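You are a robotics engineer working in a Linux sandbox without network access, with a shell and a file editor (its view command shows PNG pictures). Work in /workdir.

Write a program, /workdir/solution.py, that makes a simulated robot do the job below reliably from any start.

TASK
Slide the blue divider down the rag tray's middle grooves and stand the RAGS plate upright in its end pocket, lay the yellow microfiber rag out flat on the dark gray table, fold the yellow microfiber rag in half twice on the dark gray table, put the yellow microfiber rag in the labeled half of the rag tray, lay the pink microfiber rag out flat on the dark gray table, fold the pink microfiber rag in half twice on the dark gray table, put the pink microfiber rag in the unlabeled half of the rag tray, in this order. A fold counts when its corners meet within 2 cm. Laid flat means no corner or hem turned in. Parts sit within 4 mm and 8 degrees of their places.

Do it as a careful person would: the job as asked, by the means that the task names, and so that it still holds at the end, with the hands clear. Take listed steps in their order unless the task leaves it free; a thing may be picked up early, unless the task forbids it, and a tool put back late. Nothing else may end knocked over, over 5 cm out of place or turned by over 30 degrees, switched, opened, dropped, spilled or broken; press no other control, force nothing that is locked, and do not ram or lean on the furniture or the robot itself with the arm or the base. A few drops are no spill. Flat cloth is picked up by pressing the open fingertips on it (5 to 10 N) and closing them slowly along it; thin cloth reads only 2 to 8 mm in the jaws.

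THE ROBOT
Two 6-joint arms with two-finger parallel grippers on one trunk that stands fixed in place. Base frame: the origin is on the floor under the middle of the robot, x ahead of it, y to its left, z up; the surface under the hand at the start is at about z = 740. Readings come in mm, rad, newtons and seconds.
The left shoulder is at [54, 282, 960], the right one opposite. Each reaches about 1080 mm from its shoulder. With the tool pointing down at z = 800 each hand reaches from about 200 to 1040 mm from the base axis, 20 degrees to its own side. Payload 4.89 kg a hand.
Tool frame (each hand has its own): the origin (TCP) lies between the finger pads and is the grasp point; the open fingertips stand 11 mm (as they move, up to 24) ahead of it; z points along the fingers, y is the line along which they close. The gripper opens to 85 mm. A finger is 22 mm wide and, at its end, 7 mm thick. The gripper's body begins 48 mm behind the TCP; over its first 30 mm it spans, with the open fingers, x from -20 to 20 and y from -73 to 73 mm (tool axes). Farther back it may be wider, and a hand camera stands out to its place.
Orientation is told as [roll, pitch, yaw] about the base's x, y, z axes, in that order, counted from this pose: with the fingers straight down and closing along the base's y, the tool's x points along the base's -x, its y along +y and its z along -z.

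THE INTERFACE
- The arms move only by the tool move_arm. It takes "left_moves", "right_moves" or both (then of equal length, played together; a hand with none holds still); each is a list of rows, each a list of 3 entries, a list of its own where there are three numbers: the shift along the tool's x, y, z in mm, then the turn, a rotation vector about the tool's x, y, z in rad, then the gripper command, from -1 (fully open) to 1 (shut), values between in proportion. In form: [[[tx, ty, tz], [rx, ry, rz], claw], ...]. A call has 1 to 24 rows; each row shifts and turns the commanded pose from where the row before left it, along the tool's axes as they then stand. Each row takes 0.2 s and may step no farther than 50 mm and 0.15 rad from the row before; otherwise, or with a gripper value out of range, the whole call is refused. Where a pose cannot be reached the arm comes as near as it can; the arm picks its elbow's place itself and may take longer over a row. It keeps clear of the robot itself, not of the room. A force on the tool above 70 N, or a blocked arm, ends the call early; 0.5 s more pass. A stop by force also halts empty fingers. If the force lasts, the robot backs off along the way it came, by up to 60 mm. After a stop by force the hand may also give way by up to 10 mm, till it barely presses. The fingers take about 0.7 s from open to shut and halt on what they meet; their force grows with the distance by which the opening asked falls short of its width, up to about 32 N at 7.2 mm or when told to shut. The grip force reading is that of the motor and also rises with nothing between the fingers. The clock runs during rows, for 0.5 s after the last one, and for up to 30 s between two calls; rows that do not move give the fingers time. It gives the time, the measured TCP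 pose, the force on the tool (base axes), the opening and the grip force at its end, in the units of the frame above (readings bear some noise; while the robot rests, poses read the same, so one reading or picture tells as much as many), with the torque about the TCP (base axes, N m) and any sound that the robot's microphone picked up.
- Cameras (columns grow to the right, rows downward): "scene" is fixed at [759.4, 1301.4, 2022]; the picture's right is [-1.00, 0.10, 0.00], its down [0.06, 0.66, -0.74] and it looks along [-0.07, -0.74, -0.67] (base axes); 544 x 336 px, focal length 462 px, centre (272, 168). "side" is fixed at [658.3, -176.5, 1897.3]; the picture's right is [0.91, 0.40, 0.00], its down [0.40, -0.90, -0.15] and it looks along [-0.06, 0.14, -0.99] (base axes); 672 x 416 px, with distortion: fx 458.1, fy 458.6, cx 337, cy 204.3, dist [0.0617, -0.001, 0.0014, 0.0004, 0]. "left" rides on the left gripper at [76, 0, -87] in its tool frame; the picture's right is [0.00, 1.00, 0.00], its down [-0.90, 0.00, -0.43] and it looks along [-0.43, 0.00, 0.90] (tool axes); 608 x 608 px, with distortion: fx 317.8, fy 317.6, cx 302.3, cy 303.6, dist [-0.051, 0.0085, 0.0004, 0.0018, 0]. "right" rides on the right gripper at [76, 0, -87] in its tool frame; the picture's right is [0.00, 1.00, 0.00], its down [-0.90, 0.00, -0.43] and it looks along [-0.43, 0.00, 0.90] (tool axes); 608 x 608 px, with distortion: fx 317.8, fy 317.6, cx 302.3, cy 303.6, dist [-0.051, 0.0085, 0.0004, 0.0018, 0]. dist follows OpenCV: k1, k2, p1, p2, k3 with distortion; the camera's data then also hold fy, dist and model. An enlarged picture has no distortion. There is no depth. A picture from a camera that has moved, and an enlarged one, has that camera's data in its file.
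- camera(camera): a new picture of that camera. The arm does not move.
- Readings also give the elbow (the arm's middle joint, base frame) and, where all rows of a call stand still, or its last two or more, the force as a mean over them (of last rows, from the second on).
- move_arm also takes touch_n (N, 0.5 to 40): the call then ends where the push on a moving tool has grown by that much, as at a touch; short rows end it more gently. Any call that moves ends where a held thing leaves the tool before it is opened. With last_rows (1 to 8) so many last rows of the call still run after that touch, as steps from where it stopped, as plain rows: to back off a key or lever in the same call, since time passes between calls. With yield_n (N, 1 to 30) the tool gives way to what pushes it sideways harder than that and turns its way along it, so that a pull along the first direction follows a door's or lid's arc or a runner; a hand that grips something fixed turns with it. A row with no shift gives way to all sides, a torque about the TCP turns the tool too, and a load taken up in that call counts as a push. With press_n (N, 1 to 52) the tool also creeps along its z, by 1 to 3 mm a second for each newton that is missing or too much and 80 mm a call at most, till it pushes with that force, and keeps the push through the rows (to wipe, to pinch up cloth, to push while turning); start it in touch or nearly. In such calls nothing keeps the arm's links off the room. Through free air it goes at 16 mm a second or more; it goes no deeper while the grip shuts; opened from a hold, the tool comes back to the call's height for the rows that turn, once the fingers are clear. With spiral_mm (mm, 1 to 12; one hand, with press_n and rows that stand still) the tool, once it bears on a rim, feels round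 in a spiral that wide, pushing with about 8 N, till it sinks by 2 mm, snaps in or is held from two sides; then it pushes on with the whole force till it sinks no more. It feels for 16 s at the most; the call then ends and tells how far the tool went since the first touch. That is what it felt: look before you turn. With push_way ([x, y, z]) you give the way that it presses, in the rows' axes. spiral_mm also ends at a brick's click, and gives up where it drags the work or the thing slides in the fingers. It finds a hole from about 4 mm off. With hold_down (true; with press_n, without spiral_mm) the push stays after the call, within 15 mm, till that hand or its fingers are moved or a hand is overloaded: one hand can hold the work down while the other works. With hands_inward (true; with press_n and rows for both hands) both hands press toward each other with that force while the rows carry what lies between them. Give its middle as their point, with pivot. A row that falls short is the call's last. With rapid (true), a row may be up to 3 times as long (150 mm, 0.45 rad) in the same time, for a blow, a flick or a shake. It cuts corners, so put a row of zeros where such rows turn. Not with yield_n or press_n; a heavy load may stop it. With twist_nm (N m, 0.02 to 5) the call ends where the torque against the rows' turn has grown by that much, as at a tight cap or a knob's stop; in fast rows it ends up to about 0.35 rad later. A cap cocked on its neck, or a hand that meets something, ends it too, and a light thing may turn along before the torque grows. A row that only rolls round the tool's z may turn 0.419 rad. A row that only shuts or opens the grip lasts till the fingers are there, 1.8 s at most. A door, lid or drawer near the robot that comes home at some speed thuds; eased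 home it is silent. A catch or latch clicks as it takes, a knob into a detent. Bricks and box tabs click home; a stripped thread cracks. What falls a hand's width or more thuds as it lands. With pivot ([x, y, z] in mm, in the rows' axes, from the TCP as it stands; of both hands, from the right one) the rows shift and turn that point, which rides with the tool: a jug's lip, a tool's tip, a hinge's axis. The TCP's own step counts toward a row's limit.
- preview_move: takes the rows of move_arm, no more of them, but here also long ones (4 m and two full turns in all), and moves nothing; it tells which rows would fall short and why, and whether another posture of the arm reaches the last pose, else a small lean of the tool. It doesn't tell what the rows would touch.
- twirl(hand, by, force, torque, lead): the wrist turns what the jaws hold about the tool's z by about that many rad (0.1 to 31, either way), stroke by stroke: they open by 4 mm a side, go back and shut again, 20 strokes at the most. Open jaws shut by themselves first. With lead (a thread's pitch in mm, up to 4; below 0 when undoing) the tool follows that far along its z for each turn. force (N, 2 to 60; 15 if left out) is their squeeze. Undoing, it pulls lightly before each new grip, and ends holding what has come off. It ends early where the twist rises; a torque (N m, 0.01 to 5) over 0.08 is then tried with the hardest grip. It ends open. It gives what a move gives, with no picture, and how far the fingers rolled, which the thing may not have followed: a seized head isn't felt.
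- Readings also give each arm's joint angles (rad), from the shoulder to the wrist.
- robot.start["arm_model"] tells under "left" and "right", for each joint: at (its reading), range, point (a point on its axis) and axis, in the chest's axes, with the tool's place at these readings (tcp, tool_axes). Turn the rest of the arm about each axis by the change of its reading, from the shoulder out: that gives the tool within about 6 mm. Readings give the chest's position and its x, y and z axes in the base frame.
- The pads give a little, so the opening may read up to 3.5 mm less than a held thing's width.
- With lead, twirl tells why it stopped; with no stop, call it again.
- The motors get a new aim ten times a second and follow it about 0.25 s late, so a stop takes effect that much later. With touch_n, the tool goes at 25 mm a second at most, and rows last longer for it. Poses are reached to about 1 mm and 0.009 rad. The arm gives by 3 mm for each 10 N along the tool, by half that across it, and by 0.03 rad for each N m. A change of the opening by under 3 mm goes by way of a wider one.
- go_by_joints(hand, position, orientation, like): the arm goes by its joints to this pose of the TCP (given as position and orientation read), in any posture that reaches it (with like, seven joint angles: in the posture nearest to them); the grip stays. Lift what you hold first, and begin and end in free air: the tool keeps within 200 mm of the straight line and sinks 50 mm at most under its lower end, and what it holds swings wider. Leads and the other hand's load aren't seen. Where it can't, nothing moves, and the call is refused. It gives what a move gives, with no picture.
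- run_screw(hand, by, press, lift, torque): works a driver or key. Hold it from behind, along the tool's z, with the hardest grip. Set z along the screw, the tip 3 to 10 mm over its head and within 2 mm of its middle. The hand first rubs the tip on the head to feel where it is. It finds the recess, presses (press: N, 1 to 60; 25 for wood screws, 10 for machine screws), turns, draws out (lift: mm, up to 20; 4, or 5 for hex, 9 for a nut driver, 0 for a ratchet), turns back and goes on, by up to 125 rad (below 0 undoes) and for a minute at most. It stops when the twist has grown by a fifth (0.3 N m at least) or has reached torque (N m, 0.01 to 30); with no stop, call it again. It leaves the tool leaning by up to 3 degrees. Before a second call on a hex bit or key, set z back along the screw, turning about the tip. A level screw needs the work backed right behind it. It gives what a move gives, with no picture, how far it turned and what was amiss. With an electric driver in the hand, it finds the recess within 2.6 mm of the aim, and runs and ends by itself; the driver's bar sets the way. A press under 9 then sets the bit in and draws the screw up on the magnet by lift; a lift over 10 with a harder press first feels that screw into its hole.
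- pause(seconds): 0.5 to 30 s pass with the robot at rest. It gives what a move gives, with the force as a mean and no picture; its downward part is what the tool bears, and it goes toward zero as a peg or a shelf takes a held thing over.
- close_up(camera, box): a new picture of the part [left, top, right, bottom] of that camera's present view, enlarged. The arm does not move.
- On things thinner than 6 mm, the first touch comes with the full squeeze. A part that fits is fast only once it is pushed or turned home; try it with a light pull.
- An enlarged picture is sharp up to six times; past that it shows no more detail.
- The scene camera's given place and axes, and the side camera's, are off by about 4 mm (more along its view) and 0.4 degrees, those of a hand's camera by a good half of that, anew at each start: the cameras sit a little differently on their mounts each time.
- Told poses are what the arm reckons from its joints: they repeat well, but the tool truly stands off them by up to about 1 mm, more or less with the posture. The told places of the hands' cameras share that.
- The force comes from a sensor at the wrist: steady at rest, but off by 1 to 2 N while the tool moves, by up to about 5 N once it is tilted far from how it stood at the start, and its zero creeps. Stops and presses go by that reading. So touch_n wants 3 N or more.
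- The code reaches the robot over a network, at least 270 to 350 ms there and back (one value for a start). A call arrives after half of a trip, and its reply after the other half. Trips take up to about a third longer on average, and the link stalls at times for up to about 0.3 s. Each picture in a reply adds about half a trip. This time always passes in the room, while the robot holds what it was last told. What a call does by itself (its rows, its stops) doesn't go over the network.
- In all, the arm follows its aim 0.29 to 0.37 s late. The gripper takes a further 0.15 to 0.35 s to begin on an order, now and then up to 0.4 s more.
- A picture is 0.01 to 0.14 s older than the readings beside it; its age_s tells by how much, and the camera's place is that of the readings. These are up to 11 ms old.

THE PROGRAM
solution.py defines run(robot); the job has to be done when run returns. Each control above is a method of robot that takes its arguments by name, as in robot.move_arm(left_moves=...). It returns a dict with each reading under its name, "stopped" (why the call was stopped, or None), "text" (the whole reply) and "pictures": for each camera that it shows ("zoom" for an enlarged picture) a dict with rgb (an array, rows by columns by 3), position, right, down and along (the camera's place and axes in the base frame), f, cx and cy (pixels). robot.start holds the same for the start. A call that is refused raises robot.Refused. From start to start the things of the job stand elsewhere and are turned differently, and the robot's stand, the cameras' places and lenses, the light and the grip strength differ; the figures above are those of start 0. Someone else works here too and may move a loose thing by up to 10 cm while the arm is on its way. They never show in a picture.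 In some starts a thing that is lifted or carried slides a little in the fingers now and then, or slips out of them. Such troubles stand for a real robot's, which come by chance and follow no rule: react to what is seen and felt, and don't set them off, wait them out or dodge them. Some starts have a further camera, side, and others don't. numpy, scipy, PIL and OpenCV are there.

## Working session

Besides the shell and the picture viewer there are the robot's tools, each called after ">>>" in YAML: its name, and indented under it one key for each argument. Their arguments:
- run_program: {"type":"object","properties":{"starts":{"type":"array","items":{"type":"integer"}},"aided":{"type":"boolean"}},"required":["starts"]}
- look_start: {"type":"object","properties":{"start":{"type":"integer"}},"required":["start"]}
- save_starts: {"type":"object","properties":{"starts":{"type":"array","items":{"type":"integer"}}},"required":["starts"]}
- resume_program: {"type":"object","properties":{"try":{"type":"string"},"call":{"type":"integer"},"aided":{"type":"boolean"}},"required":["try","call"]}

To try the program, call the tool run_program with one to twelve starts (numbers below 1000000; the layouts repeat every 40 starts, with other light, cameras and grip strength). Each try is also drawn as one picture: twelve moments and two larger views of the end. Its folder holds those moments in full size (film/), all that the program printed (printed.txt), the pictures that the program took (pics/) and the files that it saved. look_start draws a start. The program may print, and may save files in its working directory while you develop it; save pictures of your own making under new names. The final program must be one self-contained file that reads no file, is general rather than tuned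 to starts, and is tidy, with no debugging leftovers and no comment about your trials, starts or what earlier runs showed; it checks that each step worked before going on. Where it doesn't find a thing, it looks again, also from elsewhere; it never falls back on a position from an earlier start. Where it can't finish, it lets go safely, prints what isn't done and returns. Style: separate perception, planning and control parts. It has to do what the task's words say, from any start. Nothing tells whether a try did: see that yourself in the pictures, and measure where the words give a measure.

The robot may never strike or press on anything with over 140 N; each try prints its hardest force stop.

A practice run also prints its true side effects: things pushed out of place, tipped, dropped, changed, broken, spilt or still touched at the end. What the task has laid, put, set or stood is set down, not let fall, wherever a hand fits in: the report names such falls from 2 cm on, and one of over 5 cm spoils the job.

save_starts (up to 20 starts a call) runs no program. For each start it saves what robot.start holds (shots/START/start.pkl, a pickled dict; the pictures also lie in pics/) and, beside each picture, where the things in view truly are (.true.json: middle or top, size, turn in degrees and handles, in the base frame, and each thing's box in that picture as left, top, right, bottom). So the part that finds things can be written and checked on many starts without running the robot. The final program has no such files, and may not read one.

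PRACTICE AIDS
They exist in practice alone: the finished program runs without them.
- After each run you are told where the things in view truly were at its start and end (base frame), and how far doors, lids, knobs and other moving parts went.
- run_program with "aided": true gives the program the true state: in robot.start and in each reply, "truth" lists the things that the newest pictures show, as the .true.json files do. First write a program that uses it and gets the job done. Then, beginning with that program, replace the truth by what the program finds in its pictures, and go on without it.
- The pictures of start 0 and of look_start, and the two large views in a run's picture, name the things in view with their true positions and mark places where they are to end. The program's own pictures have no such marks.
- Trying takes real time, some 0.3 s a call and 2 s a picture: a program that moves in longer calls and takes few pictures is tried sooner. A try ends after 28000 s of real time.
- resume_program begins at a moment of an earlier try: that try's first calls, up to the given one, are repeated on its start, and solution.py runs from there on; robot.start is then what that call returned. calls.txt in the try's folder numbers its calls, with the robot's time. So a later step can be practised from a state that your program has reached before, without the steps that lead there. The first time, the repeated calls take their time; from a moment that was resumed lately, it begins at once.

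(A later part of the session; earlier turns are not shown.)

View /workdir/v/a.png

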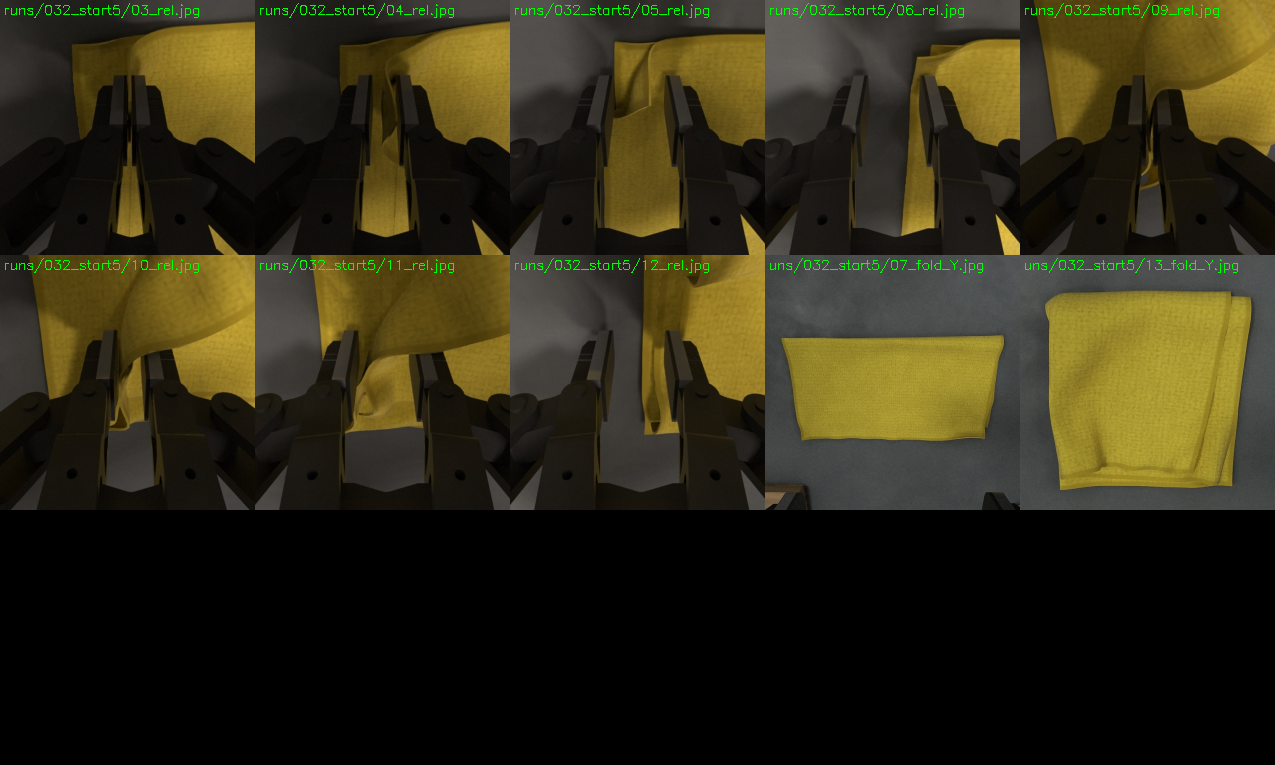

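```bash
cd /workdir; ls; ls src dev tmp; wc -l src/*.py dev/*.py
```

```text
build.py
dev
mont.py
pics
runs
shots
solution.py
src
start0
summ.py
tmp
v
dev:
__pycache__
devlog.py
exp.py
fake.py
head.py
hv.py
lg.sh
lib.py
t1.py
t_a.py
t_c.py
t_d.py
t_f.py
t_fold.py
t_k.py
t_p2.py
t_pr.py
tv.py

src:
a_base.py
b1_pictures.py
b2_rags.py
c_kin.py
d1_cloth_plan.py
d2_fold_plan.py
e_arms.py
f1_cloth_ctl.py

tmp:
01_a.jpg
01_a.pkl
02_p.jpg
02_p.pkl
03_q.jpg
03_q.pkl
04_p.jpg
04_p.pkl
05_q.jpg
05_q.pkl
06_flat.jpg
06_flat.pkl
07_hang.jpg
07_hang.pkl
08_fold1.jpg
08_fold1.pkl
09_hang.jpg
09_hang.pkl
10_fold2.jpg
10_fold2.pkl
11_carry.jpg
11_carry.pkl
12_tray.jpg
12_tray.pkl
col.py
col2.py
col3.py
e.py
feas.py
feas2.py
fit.py
fk.py
fk2.py
hem.py
hem2.py
hem3.py
hemdata.pkl
probe.npy
reach.py
results.txt
src_029
t.py
ticket
vv.py
  164 src/a_base.py
   77 src/b1_pictures.py
  146 src/b2_rags.py
  144 src/c_kin.py
  116 src/d1_cloth_plan.py
   87 src/d2_fold_plan.py
   88 src/e_arms.py
  225 src/f1_cloth_ctl.py
   51 dev/devlog.py
  136 dev/exp.py
   23 dev/fake.py
   16 dev/head.py
   14 dev/hv.py
  136 dev/lib.py
    4 dev/t1.py
    7 dev/t_a.py
   36 dev/t_c.py
   37 dev/t_d.py
   33 dev/t_f.py
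   58 dev/t_fold.py
   38 dev/t_k.py
   24 dev/t_p2.py
   25 dev/t_pr.py
   16 dev/tv.py
 1701 total
```

```bash
cd /workdir; cat src/a_base.py src/b1_pictures.py src/b2_rags.py
```

```text
"""Fits the rag tray's divider and plate, then flattens, folds and stows two rags.

Parts of this file: geometry, perception, planning, control, the job.
Lengths are in mm, angles in rad and forces in N, all in the robot's base frame.
"""
import itertools
import re
from typing import NamedTuple

import cv2
import numpy as np
from scipy import ndimage, optimize
from scipy.spatial.transform import Rotation

TABLE_Z = 740.0
HANDS = ("left", "right")
SIDE = {"left": 1, "right": -1}


class Trouble(Exception):
    """A step did not go as planned."""


# ---------------------------------------------------------------- geometry

UP = np.array([0.0, 0.0, 1.0])
AHEAD = np.array([1.0, 0.0])
LEFT = np.array([0.0, 1.0])
UPRIGHT = np.zeros(2)
TOOL_DOWN = np.diag([-1.0, 1.0, -1.0])


def norm(v):
    return np.linalg.norm(v, axis=-1)


def unit(v):
    v = np.asarray(v, float)
    return v / np.maximum(norm(v), 1e-9)[..., None]


def across(v):
    """The level vector v, turned by a quarter turn to the left."""
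    return np.stack([-v[..., 1], v[..., 0]], -1)


def heading(v):
    return np.arctan2(v[..., 1], v[..., 0])


def direction(angle):
    return np.stack([np.cos(angle), np.sin(angle)], -1)


def wrap(angle):
    return (angle + np.pi) % (2 * np.pi) - np.pi


def at_height(xy, z):
    xy = np.asarray(xy, float)[..., :2]
    return np.concatenate([xy, np.broadcast_to(z, xy.shape[:-1])[..., None]], -1)


def turn(rotation_vector):
    return cv2.Rodrigues(np.asarray(rotation_vector, float))[0]


def rectangle(middle, angle, length, width):
    along = direction(angle)
    signs = np.array([[1, 1], [-1, 1], [-1, -1], [1, -1]]) / 2
    return middle[:2] + signs @ np.array([along * length, across(along) * width])


def turned(v, angle):
    return v * np.cos(angle) + across(v) * np.sin(angle)


def hull(points):
    return cv2.convexHull(np.asarray(points, np.float32))[:, 0].astype(float)


def gap_between(first, second):
    """The widest straight gap between two convex polygons; below zero where they overlap."""
    normals = unit(across(np.vstack([np.roll(p, 1, 0) - p for p in (first, second)])))
    a, b = first @ normals.T, second @ normals.T
    return np.maximum(b.min(0) - a.max(0), a.min(0) - b.max(0)).max()


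class Block(NamedTuple):
    """A box that stands on the table, with its length along `angle`."""
    middle: np.ndarray
    angle: float
    size: np.ndarray

    @property
    def outline(self):
        return rectangle(self.middle, self.angle, *self.size[:2])

    def world(self, points):
        """Points given along, across and above the box's middle on the table, in the base frame."""
        points = np.asarray(points, float)
        return at_height(self.middle + turned(points[..., :2], self.angle), TABLE_Z + points[..., 2])

    def distance(self, points):
        local = at_height(abs(turned(points[..., :2] - self.middle, -self.angle)), points[..., 2] - TABLE_Z)
        return norm(np.maximum(local - self.size * [0.5, 0.5, 1], 0))


def tip_reach(opening):
    """How far the fingertips stand ahead of the TCP at this opening."""
    return np.sqrt(57.3 ** 2 - (opening / 2 - 5.5) ** 2) - 32.8


class Pose(NamedTuple):
    """A hand's pose: turned by yaw, then with its wrist leant toward `lean` by that vector's length."""
    point: np.ndarray
    yaw: float = 0.0
    lean: np.ndarray = UPRIGHT
    opening: float = 85.0
    rows: int = 1

    @property
    def axes(self):
        return turn(at_height(across(self.lean), 0)) @ turn(UP * self.yaw) @ TOOL_DOWN

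    @property
    def tips(self):
        return self.point + self.axes[:, 2] * tip_reach(self.opening)

    def but(self, **changes):
        return self._replace(**{"rows": 1, **changes})

    def raised(self, by):
        return self.but(point=self.point + UP * by)

    def above(self, z):
        return self.raised(max(0.0, z - self.point[2]))

    def toward(self, other, share):
        return Pose(*(a + (b - a) * share for a, b in zip(self[:4], other[:4])))


def yaw_and_lean(axes):
    lean = -unit(axes[:2, 2]) * np.arctan2(norm(axes[:2, 2]), -axes[2, 2])
    return heading((turn(at_height(across(lean), 0)).T @ axes @ TOOL_DOWN)[:, 0]), lean


def tipped(yaw, lean, more):
    """Yaw and lean of a hand that is leant once more."""
    new_yaw, new_lean = yaw_and_lean(turn(at_height(across(more), 0)) @ Pose(None, yaw, lean).axes)
    return yaw + wrap(new_yaw - yaw), new_lean


def tips_at(xy, height, yaw, lean=UPRIGHT, opening=0.0, rows=1):
    """The pose with the fingertips' middle over xy and their lowest edge at this height over the table."""
    axes = Pose(None, yaw, lean).axes
    sag = 11 * abs(axes[2, 0]) + (opening / 2 + 7) * abs(axes[2, 1])
    point = at_height(xy, TABLE_Z + height + sag) - axes[:, 2] * tip_reach(opening)
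    return Pose(point, yaw, lean, opening, rows)


def closing_along(way):
    """The yaw at which the fingers close along this way; half a turn more does so too."""
    return heading(way) - np.pi / 2


# ---------------------------------------------------------------- perception: pictures

class Picture:
    """A picture with its camera's model."""

    def __init__(self, data):
        self.rgb = np.ascontiguousarray(data["rgb"])
        self.eye = np.array(data["position"], float)
        self.axes = unit([data["right"], data["down"], data["along"]])
        self.focal = np.array([data["f"], data.get("fy", data["f"])], float)
        self.centre = np.array([data["cx"], data["cy"]], float)
        self.dist = np.array(data.get("dist", np.zeros(5)), float)
        self.size = np.array(self.rgb.shape[1::-1])

    def _distorted(self, flat):
        k1, k2, p1, p2, k3 = self.dist
        x, y = flat[..., 0], flat[..., 1]
        r = np.minimum(x * x + y * y, 3)
        gain = 1 + r * (k1 + r * (k2 + r * k3))
        return np.stack([x * gain + 2 * p1 * x * y + p2 * (r + 2 * x * x),
                         y * gain + p1 * (r + 2 * y * y) + 2 * p2 * x * y], -1)

    def pixels(self, points):
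        seen = (np.asarray(points, float) - self.eye) @ self.axes.T
        return self.centre + self.focal * self._distorted(seen[..., :2] / np.maximum(seen[..., 2:], 1e-3))

    def rays(self, pixels):
        flat = wanted = (np.asarray(pixels, float) - self.centre) / self.focal
        for _ in range(6):
            flat = flat + wanted - self._distorted(flat)
        return at_height(flat, 1.0) @ self.axes

    def on_level(self, pixels, z):
        rays = self.rays(pixels)
        return self.eye[:2] + rays[..., :2] * ((z - self.eye[2]) / rays[..., 2:])

    def colours(self, points, image=None):
        pixels = self.pixels(points).astype(np.float32)
        return cv2.remap(self.rgb if image is None else image, pixels[..., 0], pixels[..., 1], cv2.INTER_LINEAR)

    def box_round(self, points):
        pixels = self.pixels(points)
        half = min(np.ptp(pixels, axis=0).max(), self.size.min()) / 2
        middle = np.clip((pixels.min(0) + pixels.max(0)) / 2, half, self.size - half)
        return [*(middle - half), *(middle + half)]


class TopView:
    """A picture redrawn as a map of one level, with +x up and +y to the left."""

    def __init__(self, picture, middle, half, z=TABLE_Z + 2, grain=1.0):
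        self.middle, self.grain = np.array(middle[:2], float), grain
        self.half = np.ceil(np.broadcast_to(half, 2) / grain)
        rows, columns = np.mgrid[:2 * self.half[0], :2 * self.half[1]]
        self.points = self.world(np.stack([columns, rows], -1))
        self.rgb = picture.colours(at_height(self.points, z))

    def world(self, pixels):
        return self.middle - (np.asarray(pixels, float)[..., ::-1] - self.half) * self.grain

    def pixel(self, points):
        return (self.half - (np.asarray(points, float)[..., :2] - self.middle) / self.grain)[..., ::-1]


def colour_mask(rgb, colour):
    r, g, b = np.moveaxis(cv2.GaussianBlur(rgb, (0, 0), 0.7).astype(np.float32) + 4, -1, 0)
    if colour == "yellow":
        return (b < 0.56 * g) & (g > 0.78 * r) & (g < 1.2 * r) & (g > 30)
    return (g < 0.78 * r) & (b > 1.02 * g) & (r > 40)


def largest_outline(mask):
    closed = cv2.morphologyEx(mask.astype(np.uint8), cv2.MORPH_CLOSE, np.ones((3, 3)))
    contours, _ = cv2.findContours(closed, cv2.RETR_EXTERNAL, cv2.CHAIN_APPROX_NONE)
    return max(contours, key=cv2.contourArea)[:, 0] if contours else None


# ---------------------------------------------------------------- perception: rags

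RAG_SIDE = 294.0


class Corner(NamedTuple):
    """A point of a rag's outline; trust tells how much it looks like one of the rag's own corners."""
    index: int
    point: np.ndarray
    inward: np.ndarray
    trust: float


class Side(NamedTuple):
    """The outline from one corner to another, with the cloth on its left."""
    first: Corner
    second: Corner
    points: np.ndarray
    hem: float

    @property
    def chord(self):
        return self.second.point - self.first.point

    @property
    def outward(self):
        return -across(unit(self.chord))

    @property
    def bulge(self):
        return abs((self.points - self.first.point) @ across(unit(self.chord))).max()

    @property
    def trust(self):
        return self.first.trust + self.second.trust + 1.5 * self.hem - abs(len(self.points) - RAG_SIDE + 15) / 110


def evenly_spaced(outline):
    """A closed outline, smoothed, turning left, with a point for each mm."""
    outline = ndimage.gaussian_filter1d(outline, 2, axis=0, mode="wrap")
    if cv2.contourArea(outline.astype(np.float32), True) < 0:
        outline = outline[::-1]
    run = np.cumsum(norm(outline - np.roll(outline, 1, 0)))
    return np.stack([np.interp(np.arange(run[-1]), run, outline[:, i], period=run[-1]) for i in (0, 1)], -1)


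def fit_line(points):
    """The line (a, b, c) with a x + b y + c = 0 through most of the points."""
    dx, dy, x, y = cv2.fitLine(np.asarray(points, np.float32), cv2.DIST_L1, 0, 0.01, 0.01).ravel()
    return np.array([-dy, dx, dy * x - dx * y], float)


def side_lengths(corners):
    return norm(np.roll(corners, -1, 0) - corners)


def rag_outline(picture, colour, middle, half, grain):
    top = TopView(picture, middle, half, grain=grain)
    pixels = largest_outline(colour_mask(top.rgb, colour))
    if pixels is None or cv2.contourArea(pixels) * grain ** 2 < 4000:
        return None
    return evenly_spaced(top.world(pixels))


class RagView:
    """A rag as a hand's camera sees it from above."""

    def __init__(self, picture, colour, middle):
        self.picture, self.colour = picture, colour
        self.outline = rag_outline(picture, colour, middle, 300, 0.5)
        if self.outline is None:
            raise Trouble(f"the {colour} rag is not in view")
        self.area = cv2.contourArea(self.outline.astype(np.float32))
        self.middle = (self.outline.min(0) + self.outline.max(0)) / 2
        self.hem = self._hem()

    def _hem(self):
        """For each point of the outline, how clearly the hem, which is of a richer colour, runs along it (0 to 1)."""
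        inward = across(unit(np.roll(self.outline, -3, 0) - np.roll(self.outline, 3, 0)))

        def paleness(depths):
            colours = self.picture.colours(at_height(self.outline + inward * depths[:, None, None], TABLE_Z + 2))
            colours = ndimage.gaussian_filter1d(colours.mean(0) + 1.0, 3, axis=0, mode="wrap")
            return np.log(colours.min(1) / colours.max(1))

        return np.clip((paleness(np.arange(6.5, 13, 0.5)) - paleness(np.arange(2, 4, 0.5)) - 0.01) / 0.05, 0, 1)

    def stretch(self, first, last):
        return np.arange(first, last) % len(self.outline)

    def corners(self):
        before, after = self.outline - np.roll(self.outline, 13, 0), np.roll(self.outline, -13, 0) - self.outline
        bend = wrap(heading(after) - heading(before))
        found = []
        for i in np.flatnonzero((bend == ndimage.maximum_filter1d(bend, 25, mode="wrap")) & (bend > 0.6)):
            arms = self.stretch(i - 27, i - 4)[::-1], self.stretch(i + 5, i + 28)
            ways = [unit(self.outline[arm[-4]] - self.outline[arm[0]]) for arm in arms]
            angle = np.arccos(ways[0] @ ways[1])
            sharp = np.clip((bend[i] / (np.pi - angle) - 0.7) / 0.2, 0, 1)
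            square = np.exp(-((angle - np.pi / 2) / 0.45) ** 2)
            hems = [self.hem[arm].mean() for arm in arms]
            trust = square * (0.5 + 0.5 * sharp) * (0.2 + 0.3 * max(hems) + 0.5 * min(hems))
            found.append(Corner(i, self.outline[i], unit(ways[0] + ways[1]), trust))
        return found

    def sides(self):
        """Stretches of the outline from corner to corner, those most like a side of the rag first."""
        found = []
        for a, b in itertools.permutations(self.corners(), 2):
            between = self.stretch(a.index, a.index + (b.index - a.index) % len(self.outline))
            if 140 < len(between) < 380 and norm(a.point - b.point) > 110:
                found.append(Side(a, b, self.outline[between], self.hem[between].mean()))
        return sorted(found, key=lambda side: -side.trust)

    def ends_facing(self, way):
        """The two outermost corners of the side that faces this way."""
        return self.outline[[np.argmax(self.outline @ turned(way, angle)) for angle in (np.pi / 4, -np.pi / 4)]]

    def frame(self, way=-AHEAD):
        """Where the outline's four sides meet: near right, far right, far left, near left, as seen from this way."""
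        corners = cv2.boxPoints(cv2.minAreaRect(self.outline.astype(np.float32))).astype(float)
        for _ in range(2):
            lines = []
            for a, b in zip(np.roll(corners, 1, 0), corners):
                along = unit(b - a)
                share = (self.outline - a) @ along / norm(b - a)
                near = (abs(share - 0.5) < 0.35) & (abs((self.outline - a) @ across(along)) < 40)
                lines.append(fit_line(self.outline[near] if near.sum() > 20 else [a, b]))
            meets = np.cross(lines, np.roll(lines, -1, 0))
            if abs(meets[:, 2]).min() > 0.5:
                corners = meets[:, :2] / meets[:, 2:]
        corners = corners[np.argsort(heading(corners - corners.mean(0)))]
        return np.roll(corners, -np.argmax(corners @ turned(way, np.pi / 4)), 0)

    def missing(self, corners):
        """How far the outline stays from each of these corners."""
        return norm(self.outline - corners[:, None]).min(1)

    def is_flat(self):
        """Whether the rag shows its whole square, with its hem all round."""
        frame = self.frame()
        dev.note('flat?', side_lengths(frame), self.missing(frame), round(self.area / RAG_SIDE ** 2, 3), round(self.hem.mean(), 2))  #dev
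        return (side_lengths(frame).min() > 0.95 * RAG_SIDE and self.missing(frame).max() < 11
                and self.area > 0.95 * RAG_SIDE ** 2 and self.hem.mean() > 0.8)
```

```bash
cd /workdir; cat src/c_kin.py src/d1_cloth_plan.py src/d2_fold_plan.py
```

```text
# ---------------------------------------------------------------- planning: the arms

ARM_BASE = {"left": np.array([60.0, 420.0, 960.0]), "right": np.array([60.0, -420.0, 960.0])}
UPPER_ARM, FOREARM = 425.0, 392.0
WRIST_RANGE = 2.98


class Posture(NamedTuple):
    spare_reach: float
    swivel: float
    roll: float
    links: np.ndarray


def posture(hand, pose):
    """The arm's elbow-up posture for a pose, with its wrist and forearm as balls (x, y, z, radius)."""
    mirror = np.array([1.0, -SIDE[hand], 1.0])
    axes = pose.axes
    tool_x, tool_z = mirror * axes[:, 0], mirror * axes[:, 2]
    wrist = mirror * (pose.point - ARM_BASE[hand]) - 242 * tool_z
    swivel = heading(wrist) - np.arcsin(min(1.0, 134 / norm(wrist[:2])))
    out = np.array([np.cos(swivel), np.sin(swivel), 0.0])
    inward = np.array([-out[1], out[0], 0.0])
    link = unit(np.cross(tool_z, inward))
    joint = wrist - 100 * link
    span = np.hypot(joint @ out, joint[2])
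    bend = np.arccos(np.clip((UPPER_ARM ** 2 + span ** 2 - FOREARM ** 2) / (2 * UPPER_ARM * span), -1, 1))
    rise = np.arctan2(joint[2], joint @ out) + bend
    elbow = UPPER_ARM * (np.cos(rise) * out + np.sin(rise) * UP)
    forearm = np.linspace(joint - 127 * inward, elbow, 5)
    balls = ARM_BASE[hand] + mirror * np.vstack([wrist, joint, joint - 64 * inward, forearm])
    roll = np.arctan2(-tool_x @ np.cross(tool_z, link), -tool_x @ link)
    return Posture(UPPER_ARM + FOREARM - span, swivel, roll, np.column_stack([balls, np.full(len(balls), 62.0)]))


def hand_balls(pose):
    """The gripper and its camera as balls (x, y, z, radius)."""
    half = pose.opening / 2
    balls = np.array([[0, s * y, z, r] for s in (1, -1) for y, z, r in (
        (half + 3, tip_reach(pose.opening) - 12, 12), (half + 12, -20, 17), (34 + 0.4 * half, -60, 24))]
        + [[0, 0, -100, 44], [0, 0, -150, 48], [0, 0, -195, 50], [76, 0, -95, 34]], float)
    balls[:, :3] = pose.point + balls[:, :3] @ pose.axes.T
    return balls


def clearance(poses):
    """The gap between the two arms."""
    a, b = (np.vstack([hand_balls(poses[h]), posture(h, poses[h]).links]) for h in HANDS)
    return (norm(a[:, None, :3] - b[None, :, :3]) - a[:, None, 3] - b[None, :, 3]).min()


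def unwound(hand, pose):
    """The same pose with the yaw that the wrist reaches without passing its stop."""
    arm = posture(hand, pose)
    yaw = SIDE[hand] * (arm.roll - arm.swivel)
    return pose._replace(yaw=yaw + wrap(pose.yaw - yaw))


def within_reach(hand, pose):
    arm = posture(hand, pose)
    wrist, joint = arm.links[:2, :3]
    cramped = (UPPER_ARM + FOREARM - arm.spare_reach < (160 if joint[2] > 905 else 178)
               or norm(wrist[:2] - ARM_BASE[hand][:2]) < 170)
    on_trunk = arm.links[1:4, 0].min() < 235 and joint[2] < 865
    return arm.spare_reach > 14 and abs(arm.roll) < WRIST_RANGE and not cramped and not on_trunk


def clear_of(blocks, hand, pose):
    balls = np.vstack([hand_balls(pose), posture(hand, pose).links])
    return all((block.distance(balls[:, :3]) > balls[:, 3]).all() for block in blocks)


def reaching(hand, make, sideways=None, most=0.75):
    """make(lean) with the least lean toward the arm's base that brings it in reach.

    With sideways, the wrist leans only along that line."""
    way = unit(ARM_BASE[hand][:2] - make(UPRIGHT).point[:2])
    if sideways is not None:
        way = sideways * np.sign(sideways @ way)
    for amount in np.arange(0, most, 0.05):
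        pose = make(way * amount)
        if posture(hand, pose).spare_reach > 20:
            break
    return pose


def steps(starts, paths, length=45.0, angle=0.135):
    """Cuts paths (hand: poses, played together) into rows of at most this length and angle."""
    now = dict(starts)
    for goals in itertools.zip_longest(*paths.values()):
        goals = {h: now[h].but() if g is None else unwound(h, g) for h, g in zip(paths, goals)}
        count = int(np.ceil(max(
            max(g.rows, norm(g.point - now[h].point) / length,
                np.hypot(g.yaw - now[h].yaw, norm(g.lean - now[h].lean)) / angle)
            for h, g in goals.items())))
        for row in range(1, count + 1):
            yield {**now, **{h: now[h].toward(g, row / count) for h, g in goals.items()}}
        now.update(goals)


def passable(starts, paths, gap=8.0):
    """Whether the arms reach all along these paths and keep clear of each other."""
    if not all(within_reach(h, pose) for h, path in paths.items() for pose in path):
        return False
    gap = min(gap, clearance(starts) - 1)
    return all(clearance(row) > gap and all(abs(posture(h, row[h]).roll) < WRIST_RANGE + 0.05 for h in paths)
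               for row in steps(starts, paths, 60, 0.4))


def untwisted(hand, path):
    """Whether the wrist can follow the path's yaws without a turn the long way round."""
    return np.ptp([unwound(hand, pose).yaw - pose.yaw for pose in path]) < 0.1


def followable(hand, path, blocks=()):
    return untwisted(hand, path) and all(within_reach(hand, pose) and clear_of(blocks, hand, pose) for pose in path)


TRAVEL_Z = 860.0


def rest_pose(hand):
    return Pose(np.array([480.0, SIDE[hand] * 430.0, 1000.0]))


def ways_through_air(starts, goals):
    """Paths to the goals, the shortest first: straight, with the hands drawn apart to turn, by way of rest."""
    rise = {h: starts[h].above(min(TRAVEL_Z, max(goals[h].point[2], TRAVEL_Z - 30))) for h in HANDS}
    over = {h: goals[h].above(TRAVEL_Z - 30) for h in HANDS}
    yield {h: [rise[h], over[h], goals[h]] for h in HANDS}

    def apart(poses, by):
        way = unit(poses["left"].point[:2] - poses["right"].point[:2])
        return {h: reaching(h, lambda more, h=h: poses[h].above(TRAVEL_Z).but(
            point=poses[h].above(TRAVEL_Z).point + at_height(way * SIDE[h] * by, 0), lean=poses[h].lean + more))
            for h in HANDS}

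    for by in (50, 110):
        first, second = apart(rise, by), apart(over, by)
        yield {h: [rise[h], first[h], second[h], over[h], goals[h]] for h in HANDS}
    first, second = apart(rise, 40), apart(over, 40)
    yield {h: [rise[h], first[h], rest_pose(h).but(opening=goals[h].opening), second[h], goals[h]] for h in HANDS}


# ---------------------------------------------------------------- planning: gripping cloth

OVERHANG = 25.0
GRIP_INSET = 27.0


def held_at(hand, xy, height, yaw, lean=UPRIGHT, opening=0.0, rows=1):
    return reaching(hand, lambda more: tips_at(xy, height, yaw, lean + more, opening, rows))


def standing_at(hand, xy, yaw, opening, splay=0.0):
    """Open fingertips that stand level just over the table; the wrist leans only across their closing line."""
    sideways = direction(yaw)
    lean = reaching(hand, lambda more: tips_at(xy, 70, yaw, sideways * splay + more, opening), sideways).lean
    return tips_at(xy, 6, yaw, lean, opening)


def both_ways(way):
    """The two yaws at which the fingers close along this way, the smaller first."""
    return sorted(wrap(closing_along(way) + np.array([0, np.pi])), key=abs)


class Pinch(NamedTuple):
    """Open fingertips set down round `start` and shut along the table to meet at `end`."""
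    start: np.ndarray
    end: np.ndarray
    yaw: float
    lean: np.ndarray
    opening: float

    def pose(self, height, shut=0.0, rows=1):
        xy = self.start + (self.end - self.start) * shut
        return tips_at(xy, height, self.yaw, self.lean, self.opening * (1 - shut), rows)


def plan_pinch(hand, start, end, yaw, opening, splay=0.0):
    return Pinch(start, end, yaw, standing_at(hand, start, yaw, opening, splay).lean, opening)


class Clamp(NamedTuple):
    """Cloth that juts out over the table's edge is taken from below and above, which leaves no crease.

    The fingers meet at `tips`, by `bite` within the hem. The wrist leans toward the robot by `slant` as they do,
    and toward it by `last_slant` (below zero: away) where they let go; all along it leans left by `splay`."""
    tips: np.ndarray
    bite: float
    yaw: float
    splay: float
    slant: float
    last_slant: float

    def pose(self, xy, height, slant, opening=0.0, rows=1):
        """The pose with the end of the near finger's pad over xy, at this height."""
        pose = Pose(np.zeros(3), *tipped(self.yaw, LEFT * self.splay, -AHEAD * slant), opening, rows)
        closing = np.array([np.cos(slant), 0, np.sin(slant)])
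        return pose._replace(point=at_height(xy, TABLE_Z + height) + closing * opening / 2 - pose.tips)

    def path(self, layers):
        """The lower finger comes in deep, then rises with the drooping cloth on its pad."""
        under, top = -self.bite * np.cos(self.slant), 4 + 9 * abs(np.sin(self.splay))
        rows = ((self.bite + 16, 30, 74, 1), (self.bite + 16, under - 20, 74, 1), (6, under - 20, 74, 1),
                (4 + self.bite * (1 - np.sin(self.slant)), under, 70, 3), (5, top - 2, 48, 3), (0, top, 36, 1),
                (0, top, 2 + 2 * layers, 5), (0, top, 0, 2))
        return [self.pose(self.tips - AHEAD * out, height, self.slant, opening, count)
                for out, height, opening, count in rows]

    def let_go(self, xy, layers):
        """From where the end is held, turned over onto so many layers in all: the near finger wipes it flat."""
        low, slant = 5 + 2.2 * layers + 10 * abs(np.sin(self.splay)), self.last_slant
        level = max(slant, 0.0)
        rows = ((0, 7, slant, 0, 1), (0, 6, slant, 12, 2), (2, 3, level, 26, 2), (self.bite + 8, 0, level, 26, 4),
                (self.bite + 8, 60, level, 26, 1))
        return [self.pose(xy + AHEAD * out, low + up, *how) for out, up, *how in rows]

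    def lift(self, length):
        """Peels the cloth off the table till this length of it hangs from the fingers."""
        return [self.pose(self.tips + AHEAD * 0.6 * length * (1 - np.cos(t)), 4 + length * np.sin(t),
                          self.slant * (1 - t / (np.pi / 2))) for t in np.linspace(0, np.pi / 2, 5)[1:]]


def clamp_choices(hand, tips, bite, blocks, then):
    """For each splay, the most level clamp that the arm can follow through, with its cost.

    then(hand, clamp) gives the paths that come after it."""
    for splay in (0.0, -0.25, -0.4, -0.55, 0.8 * SIDE[hand]):
        for yaw in SIDE[hand] * np.array([-np.pi / 2, np.pi / 2]):
            clamps = (Clamp(tips, bite, yaw, splay, slant, 0.0) for slant in np.arange(0.7, 0.44, -0.05))
            first = next((c for c in clamps if followable(hand, c.path(1), blocks)), None)
            clamps = (first._replace(last_slant=slant) for slant in np.arange(-0.2, 0.45, 0.1) if first)
            clamp = next((c for c in clamps if followable(hand, c.path(1)[-1:] + sum(then(hand, c), []), blocks)), None)
            if clamp:
                yield splay ** 2 + 3 * (0.7 - clamp.slant) + clamp.last_slant + 0.2, clamp
                break


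def plan_clamps(grips, blocks, then):
    """A clamp for each hand's grip (tips, bite), such that the arms keep clear of each other; or None."""
    choices = [clamp_choices(hand, *grip, blocks, then) for hand, grip in grips.items()]
    for chosen in sorted(itertools.product(*choices), key=lambda pair: sum(cost for cost, _ in pair)):
        clamps = {hand: clamp for hand, (_, clamp) in zip(grips, chosen)}
        paths = [[{h: pose} for pose in c.path(1) + sum(then(h, c), [])] for h, c in clamps.items()]
        if len(grips) == 1 or all(clearance({**a, **b}) > 8 for a, b in zip(*paths)):
            return clamps
    return None


def slide_path(hand, places, swing, line):
    """Open fingertips, set down along this line, shift the cloth to the second place, turn it and shift it on."""
    start, pivot, goal = places
    stops = ([(xy, 0) for xy in np.linspace(start, pivot, 3)]
             + [(pivot, twist) for twist in np.linspace(0, swing, 2 + int(abs(swing) / 0.4))[1:]] + [(goal, swing)])
    paths = [[standing_at(hand, xy, yaw + twist, 84) for xy, twist in stops] for yaw in both_ways(line)]
    return min((path for path in paths if followable(hand, path)), default=None,
               key=lambda path: abs(path[0].yaw + path[-1].yaw))


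# ---------------------------------------------------------------- planning: spreading, folding and stowing

SPREAD = ((60.0, 320.0), (-30.0, 305.0), (-30.0, 225.0), (110.0, 115.0), (195.0, 35.0))
SPREAD_END = 276.0


def work_spot(table, blocks):
    """The middle of a free place at the table's front edge where both hands can clamp a rag, as central as may be."""
    for y in np.arange(40, table.left - 165, 15):
        room = rectangle(np.array([table.front + 150, y]), 0, 316, 330)
        grips = {h: (np.array([table.front + 3, y + SIDE[h] * 135]), OVERHANG + 3) for h in HANDS}
        if (all(gap_between(room, block.outline) > 0 for block in blocks)
                and plan_clamps(grips, blocks, lambda hand, c: clamped_spread(c, table.front, c.tips[1] - SIDE[hand] * 15))):
            return np.array([table.front + 180, y])
    raise Trouble("there is no room on the table to lay out a rag")


def best_side(view, way, liking=0.5):
    """The most trusted side of the rag, with some liking for those that face this way."""
    sides = view.sides()
    if not sides:
        raise Trouble("the rag shows no side")
    return max(sides, key=lambda side: side.trust + liking * side.outward @ way)


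def pinched_spread(hand, front, y, yaw):
    """A rag hangs by pinched corners, is lowered before the table and is drawn over its edge, which smooths it."""
    return [held_at(hand, [front + x, y], height, yaw) for x, height in (*SPREAD, (SPREAD_END, 8))]


def clamped_spread(clamp, front, y):
    """The same with clamped corners, and the way to let go of them."""
    slants = [max(clamp.last_slant, 0) * share for share in (0.5, 0, 0, 0.5, 1)]
    release = clamp.let_go(np.array([front + SPREAD_END, y]), 1)
    path = [clamp.pose(np.array([front + x, y]), height, slant) for (x, height), slant in zip(SPREAD, slants)]
    return [path + release[:1], release[1:]]


def plan_corner_pinches(side, front, y, blocks):
    """For each hand a pinch on one corner of the side, and the yaw at which the rag then hangs untwisted."""
    swing = wrap(np.pi / 2 - heading(side.chord))
    options = {h: [] for h in HANDS}
    for hand, corner in (("right", side.first), ("left", side.second)):
        twist = swing + wrap(heading(np.array([-1, -SIDE[hand]])) - heading(corner.inward) - swing)
        start = corner.point + corner.inward * 22
        for yaw, splay in itertools.product(both_ways(corner.inward), (0.0, 0.25, 0.5)):
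            outward = np.sign(direction(yaw) @ side.chord) * SIDE[hand]
            pinch = plan_pinch(hand, start, start + corner.inward * 25, yaw, 50, splay * outward)
            if followable(hand, [pinch.pose(5), pinch.pose(70, 1),
                                 *pinched_spread(hand, front, y + SIDE[hand] * 110, yaw + twist)], blocks):
                options[hand].append((pinch, yaw + twist))
    for pair in sorted(itertools.product(*options.values()), key=lambda p: sum(norm(pinch.lean) for pinch, _ in p)):
        plan = dict(zip(HANDS, pair))
        paths = {h: [pinch.pose(5), pinch.pose(5, 1), pinch.pose(80, 1),
                     pinched_spread(h, front, y + SIDE[h] * 85, yaw)[0]] for h, (pinch, yaw) in plan.items()}
        first = {h: unwound(h, paths[h][0]) for h in HANDS}
        if clearance(first) > 12 and passable(first, paths):
            return plan
    return None


def fold_paths(clamp, end, layers):
    """The arc that turns the clamped end over and lays it at `end`, and the way to let go there."""
    release = clamp.let_go(end, 2 * layers)
    height, radius = release[0].tips[2] - TABLE_Z, (end[0] - clamp.tips[0]) / 2
    arc = [clamp.pose(clamp.tips + (end - clamp.tips) * (1 - np.cos(t)) / 2,
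                      4 + (height - 4) * t / np.pi + 0.72 * radius * np.sin(t),
                      np.interp(t, [0, np.pi / 2, np.pi], [clamp.slant, max(0, clamp.last_slant), clamp.last_slant]))
           for t in np.linspace(0, np.pi, 9)[1:]]
    return [arc, release[1:]]


def stow_paths(hand, clamp, middle, way, diagonal):
    """Lifts a folded rag by a corner, carries it and lays it along a diagonal of its half of the tray."""
    end, hang = middle + way * (diagonal / 2 - clamp.bite - 5), diagonal - clamp.bite
    yaw = clamp.yaw + heading(-way)

    def pose(back, height, slant=0.0, opening=0.0, rows=1):
        return held_at(hand, end - way * back, height, yaw, way * slant, opening, rows)

    lift = clamp.lift(hang)
    return [lift + [lift[-1].raised(85), pose(hang - 10, hang + 85), pose(hang - 10, hang + 15)],
            [pose(hang - 35, hang - 2), pose(0.55 * hang, 0.72 * hang, 0.15), pose(0.22 * hang, 0.38 * hang, 0.2),
             pose(0, 19, 0.2)],
            [pose(0, 19, 0.2, 18, 3), pose(0, 19, 0.2, 18), pose(-2, 64, 0.15, 18, 5), pose(-2, 115, 0, 18)]]
```

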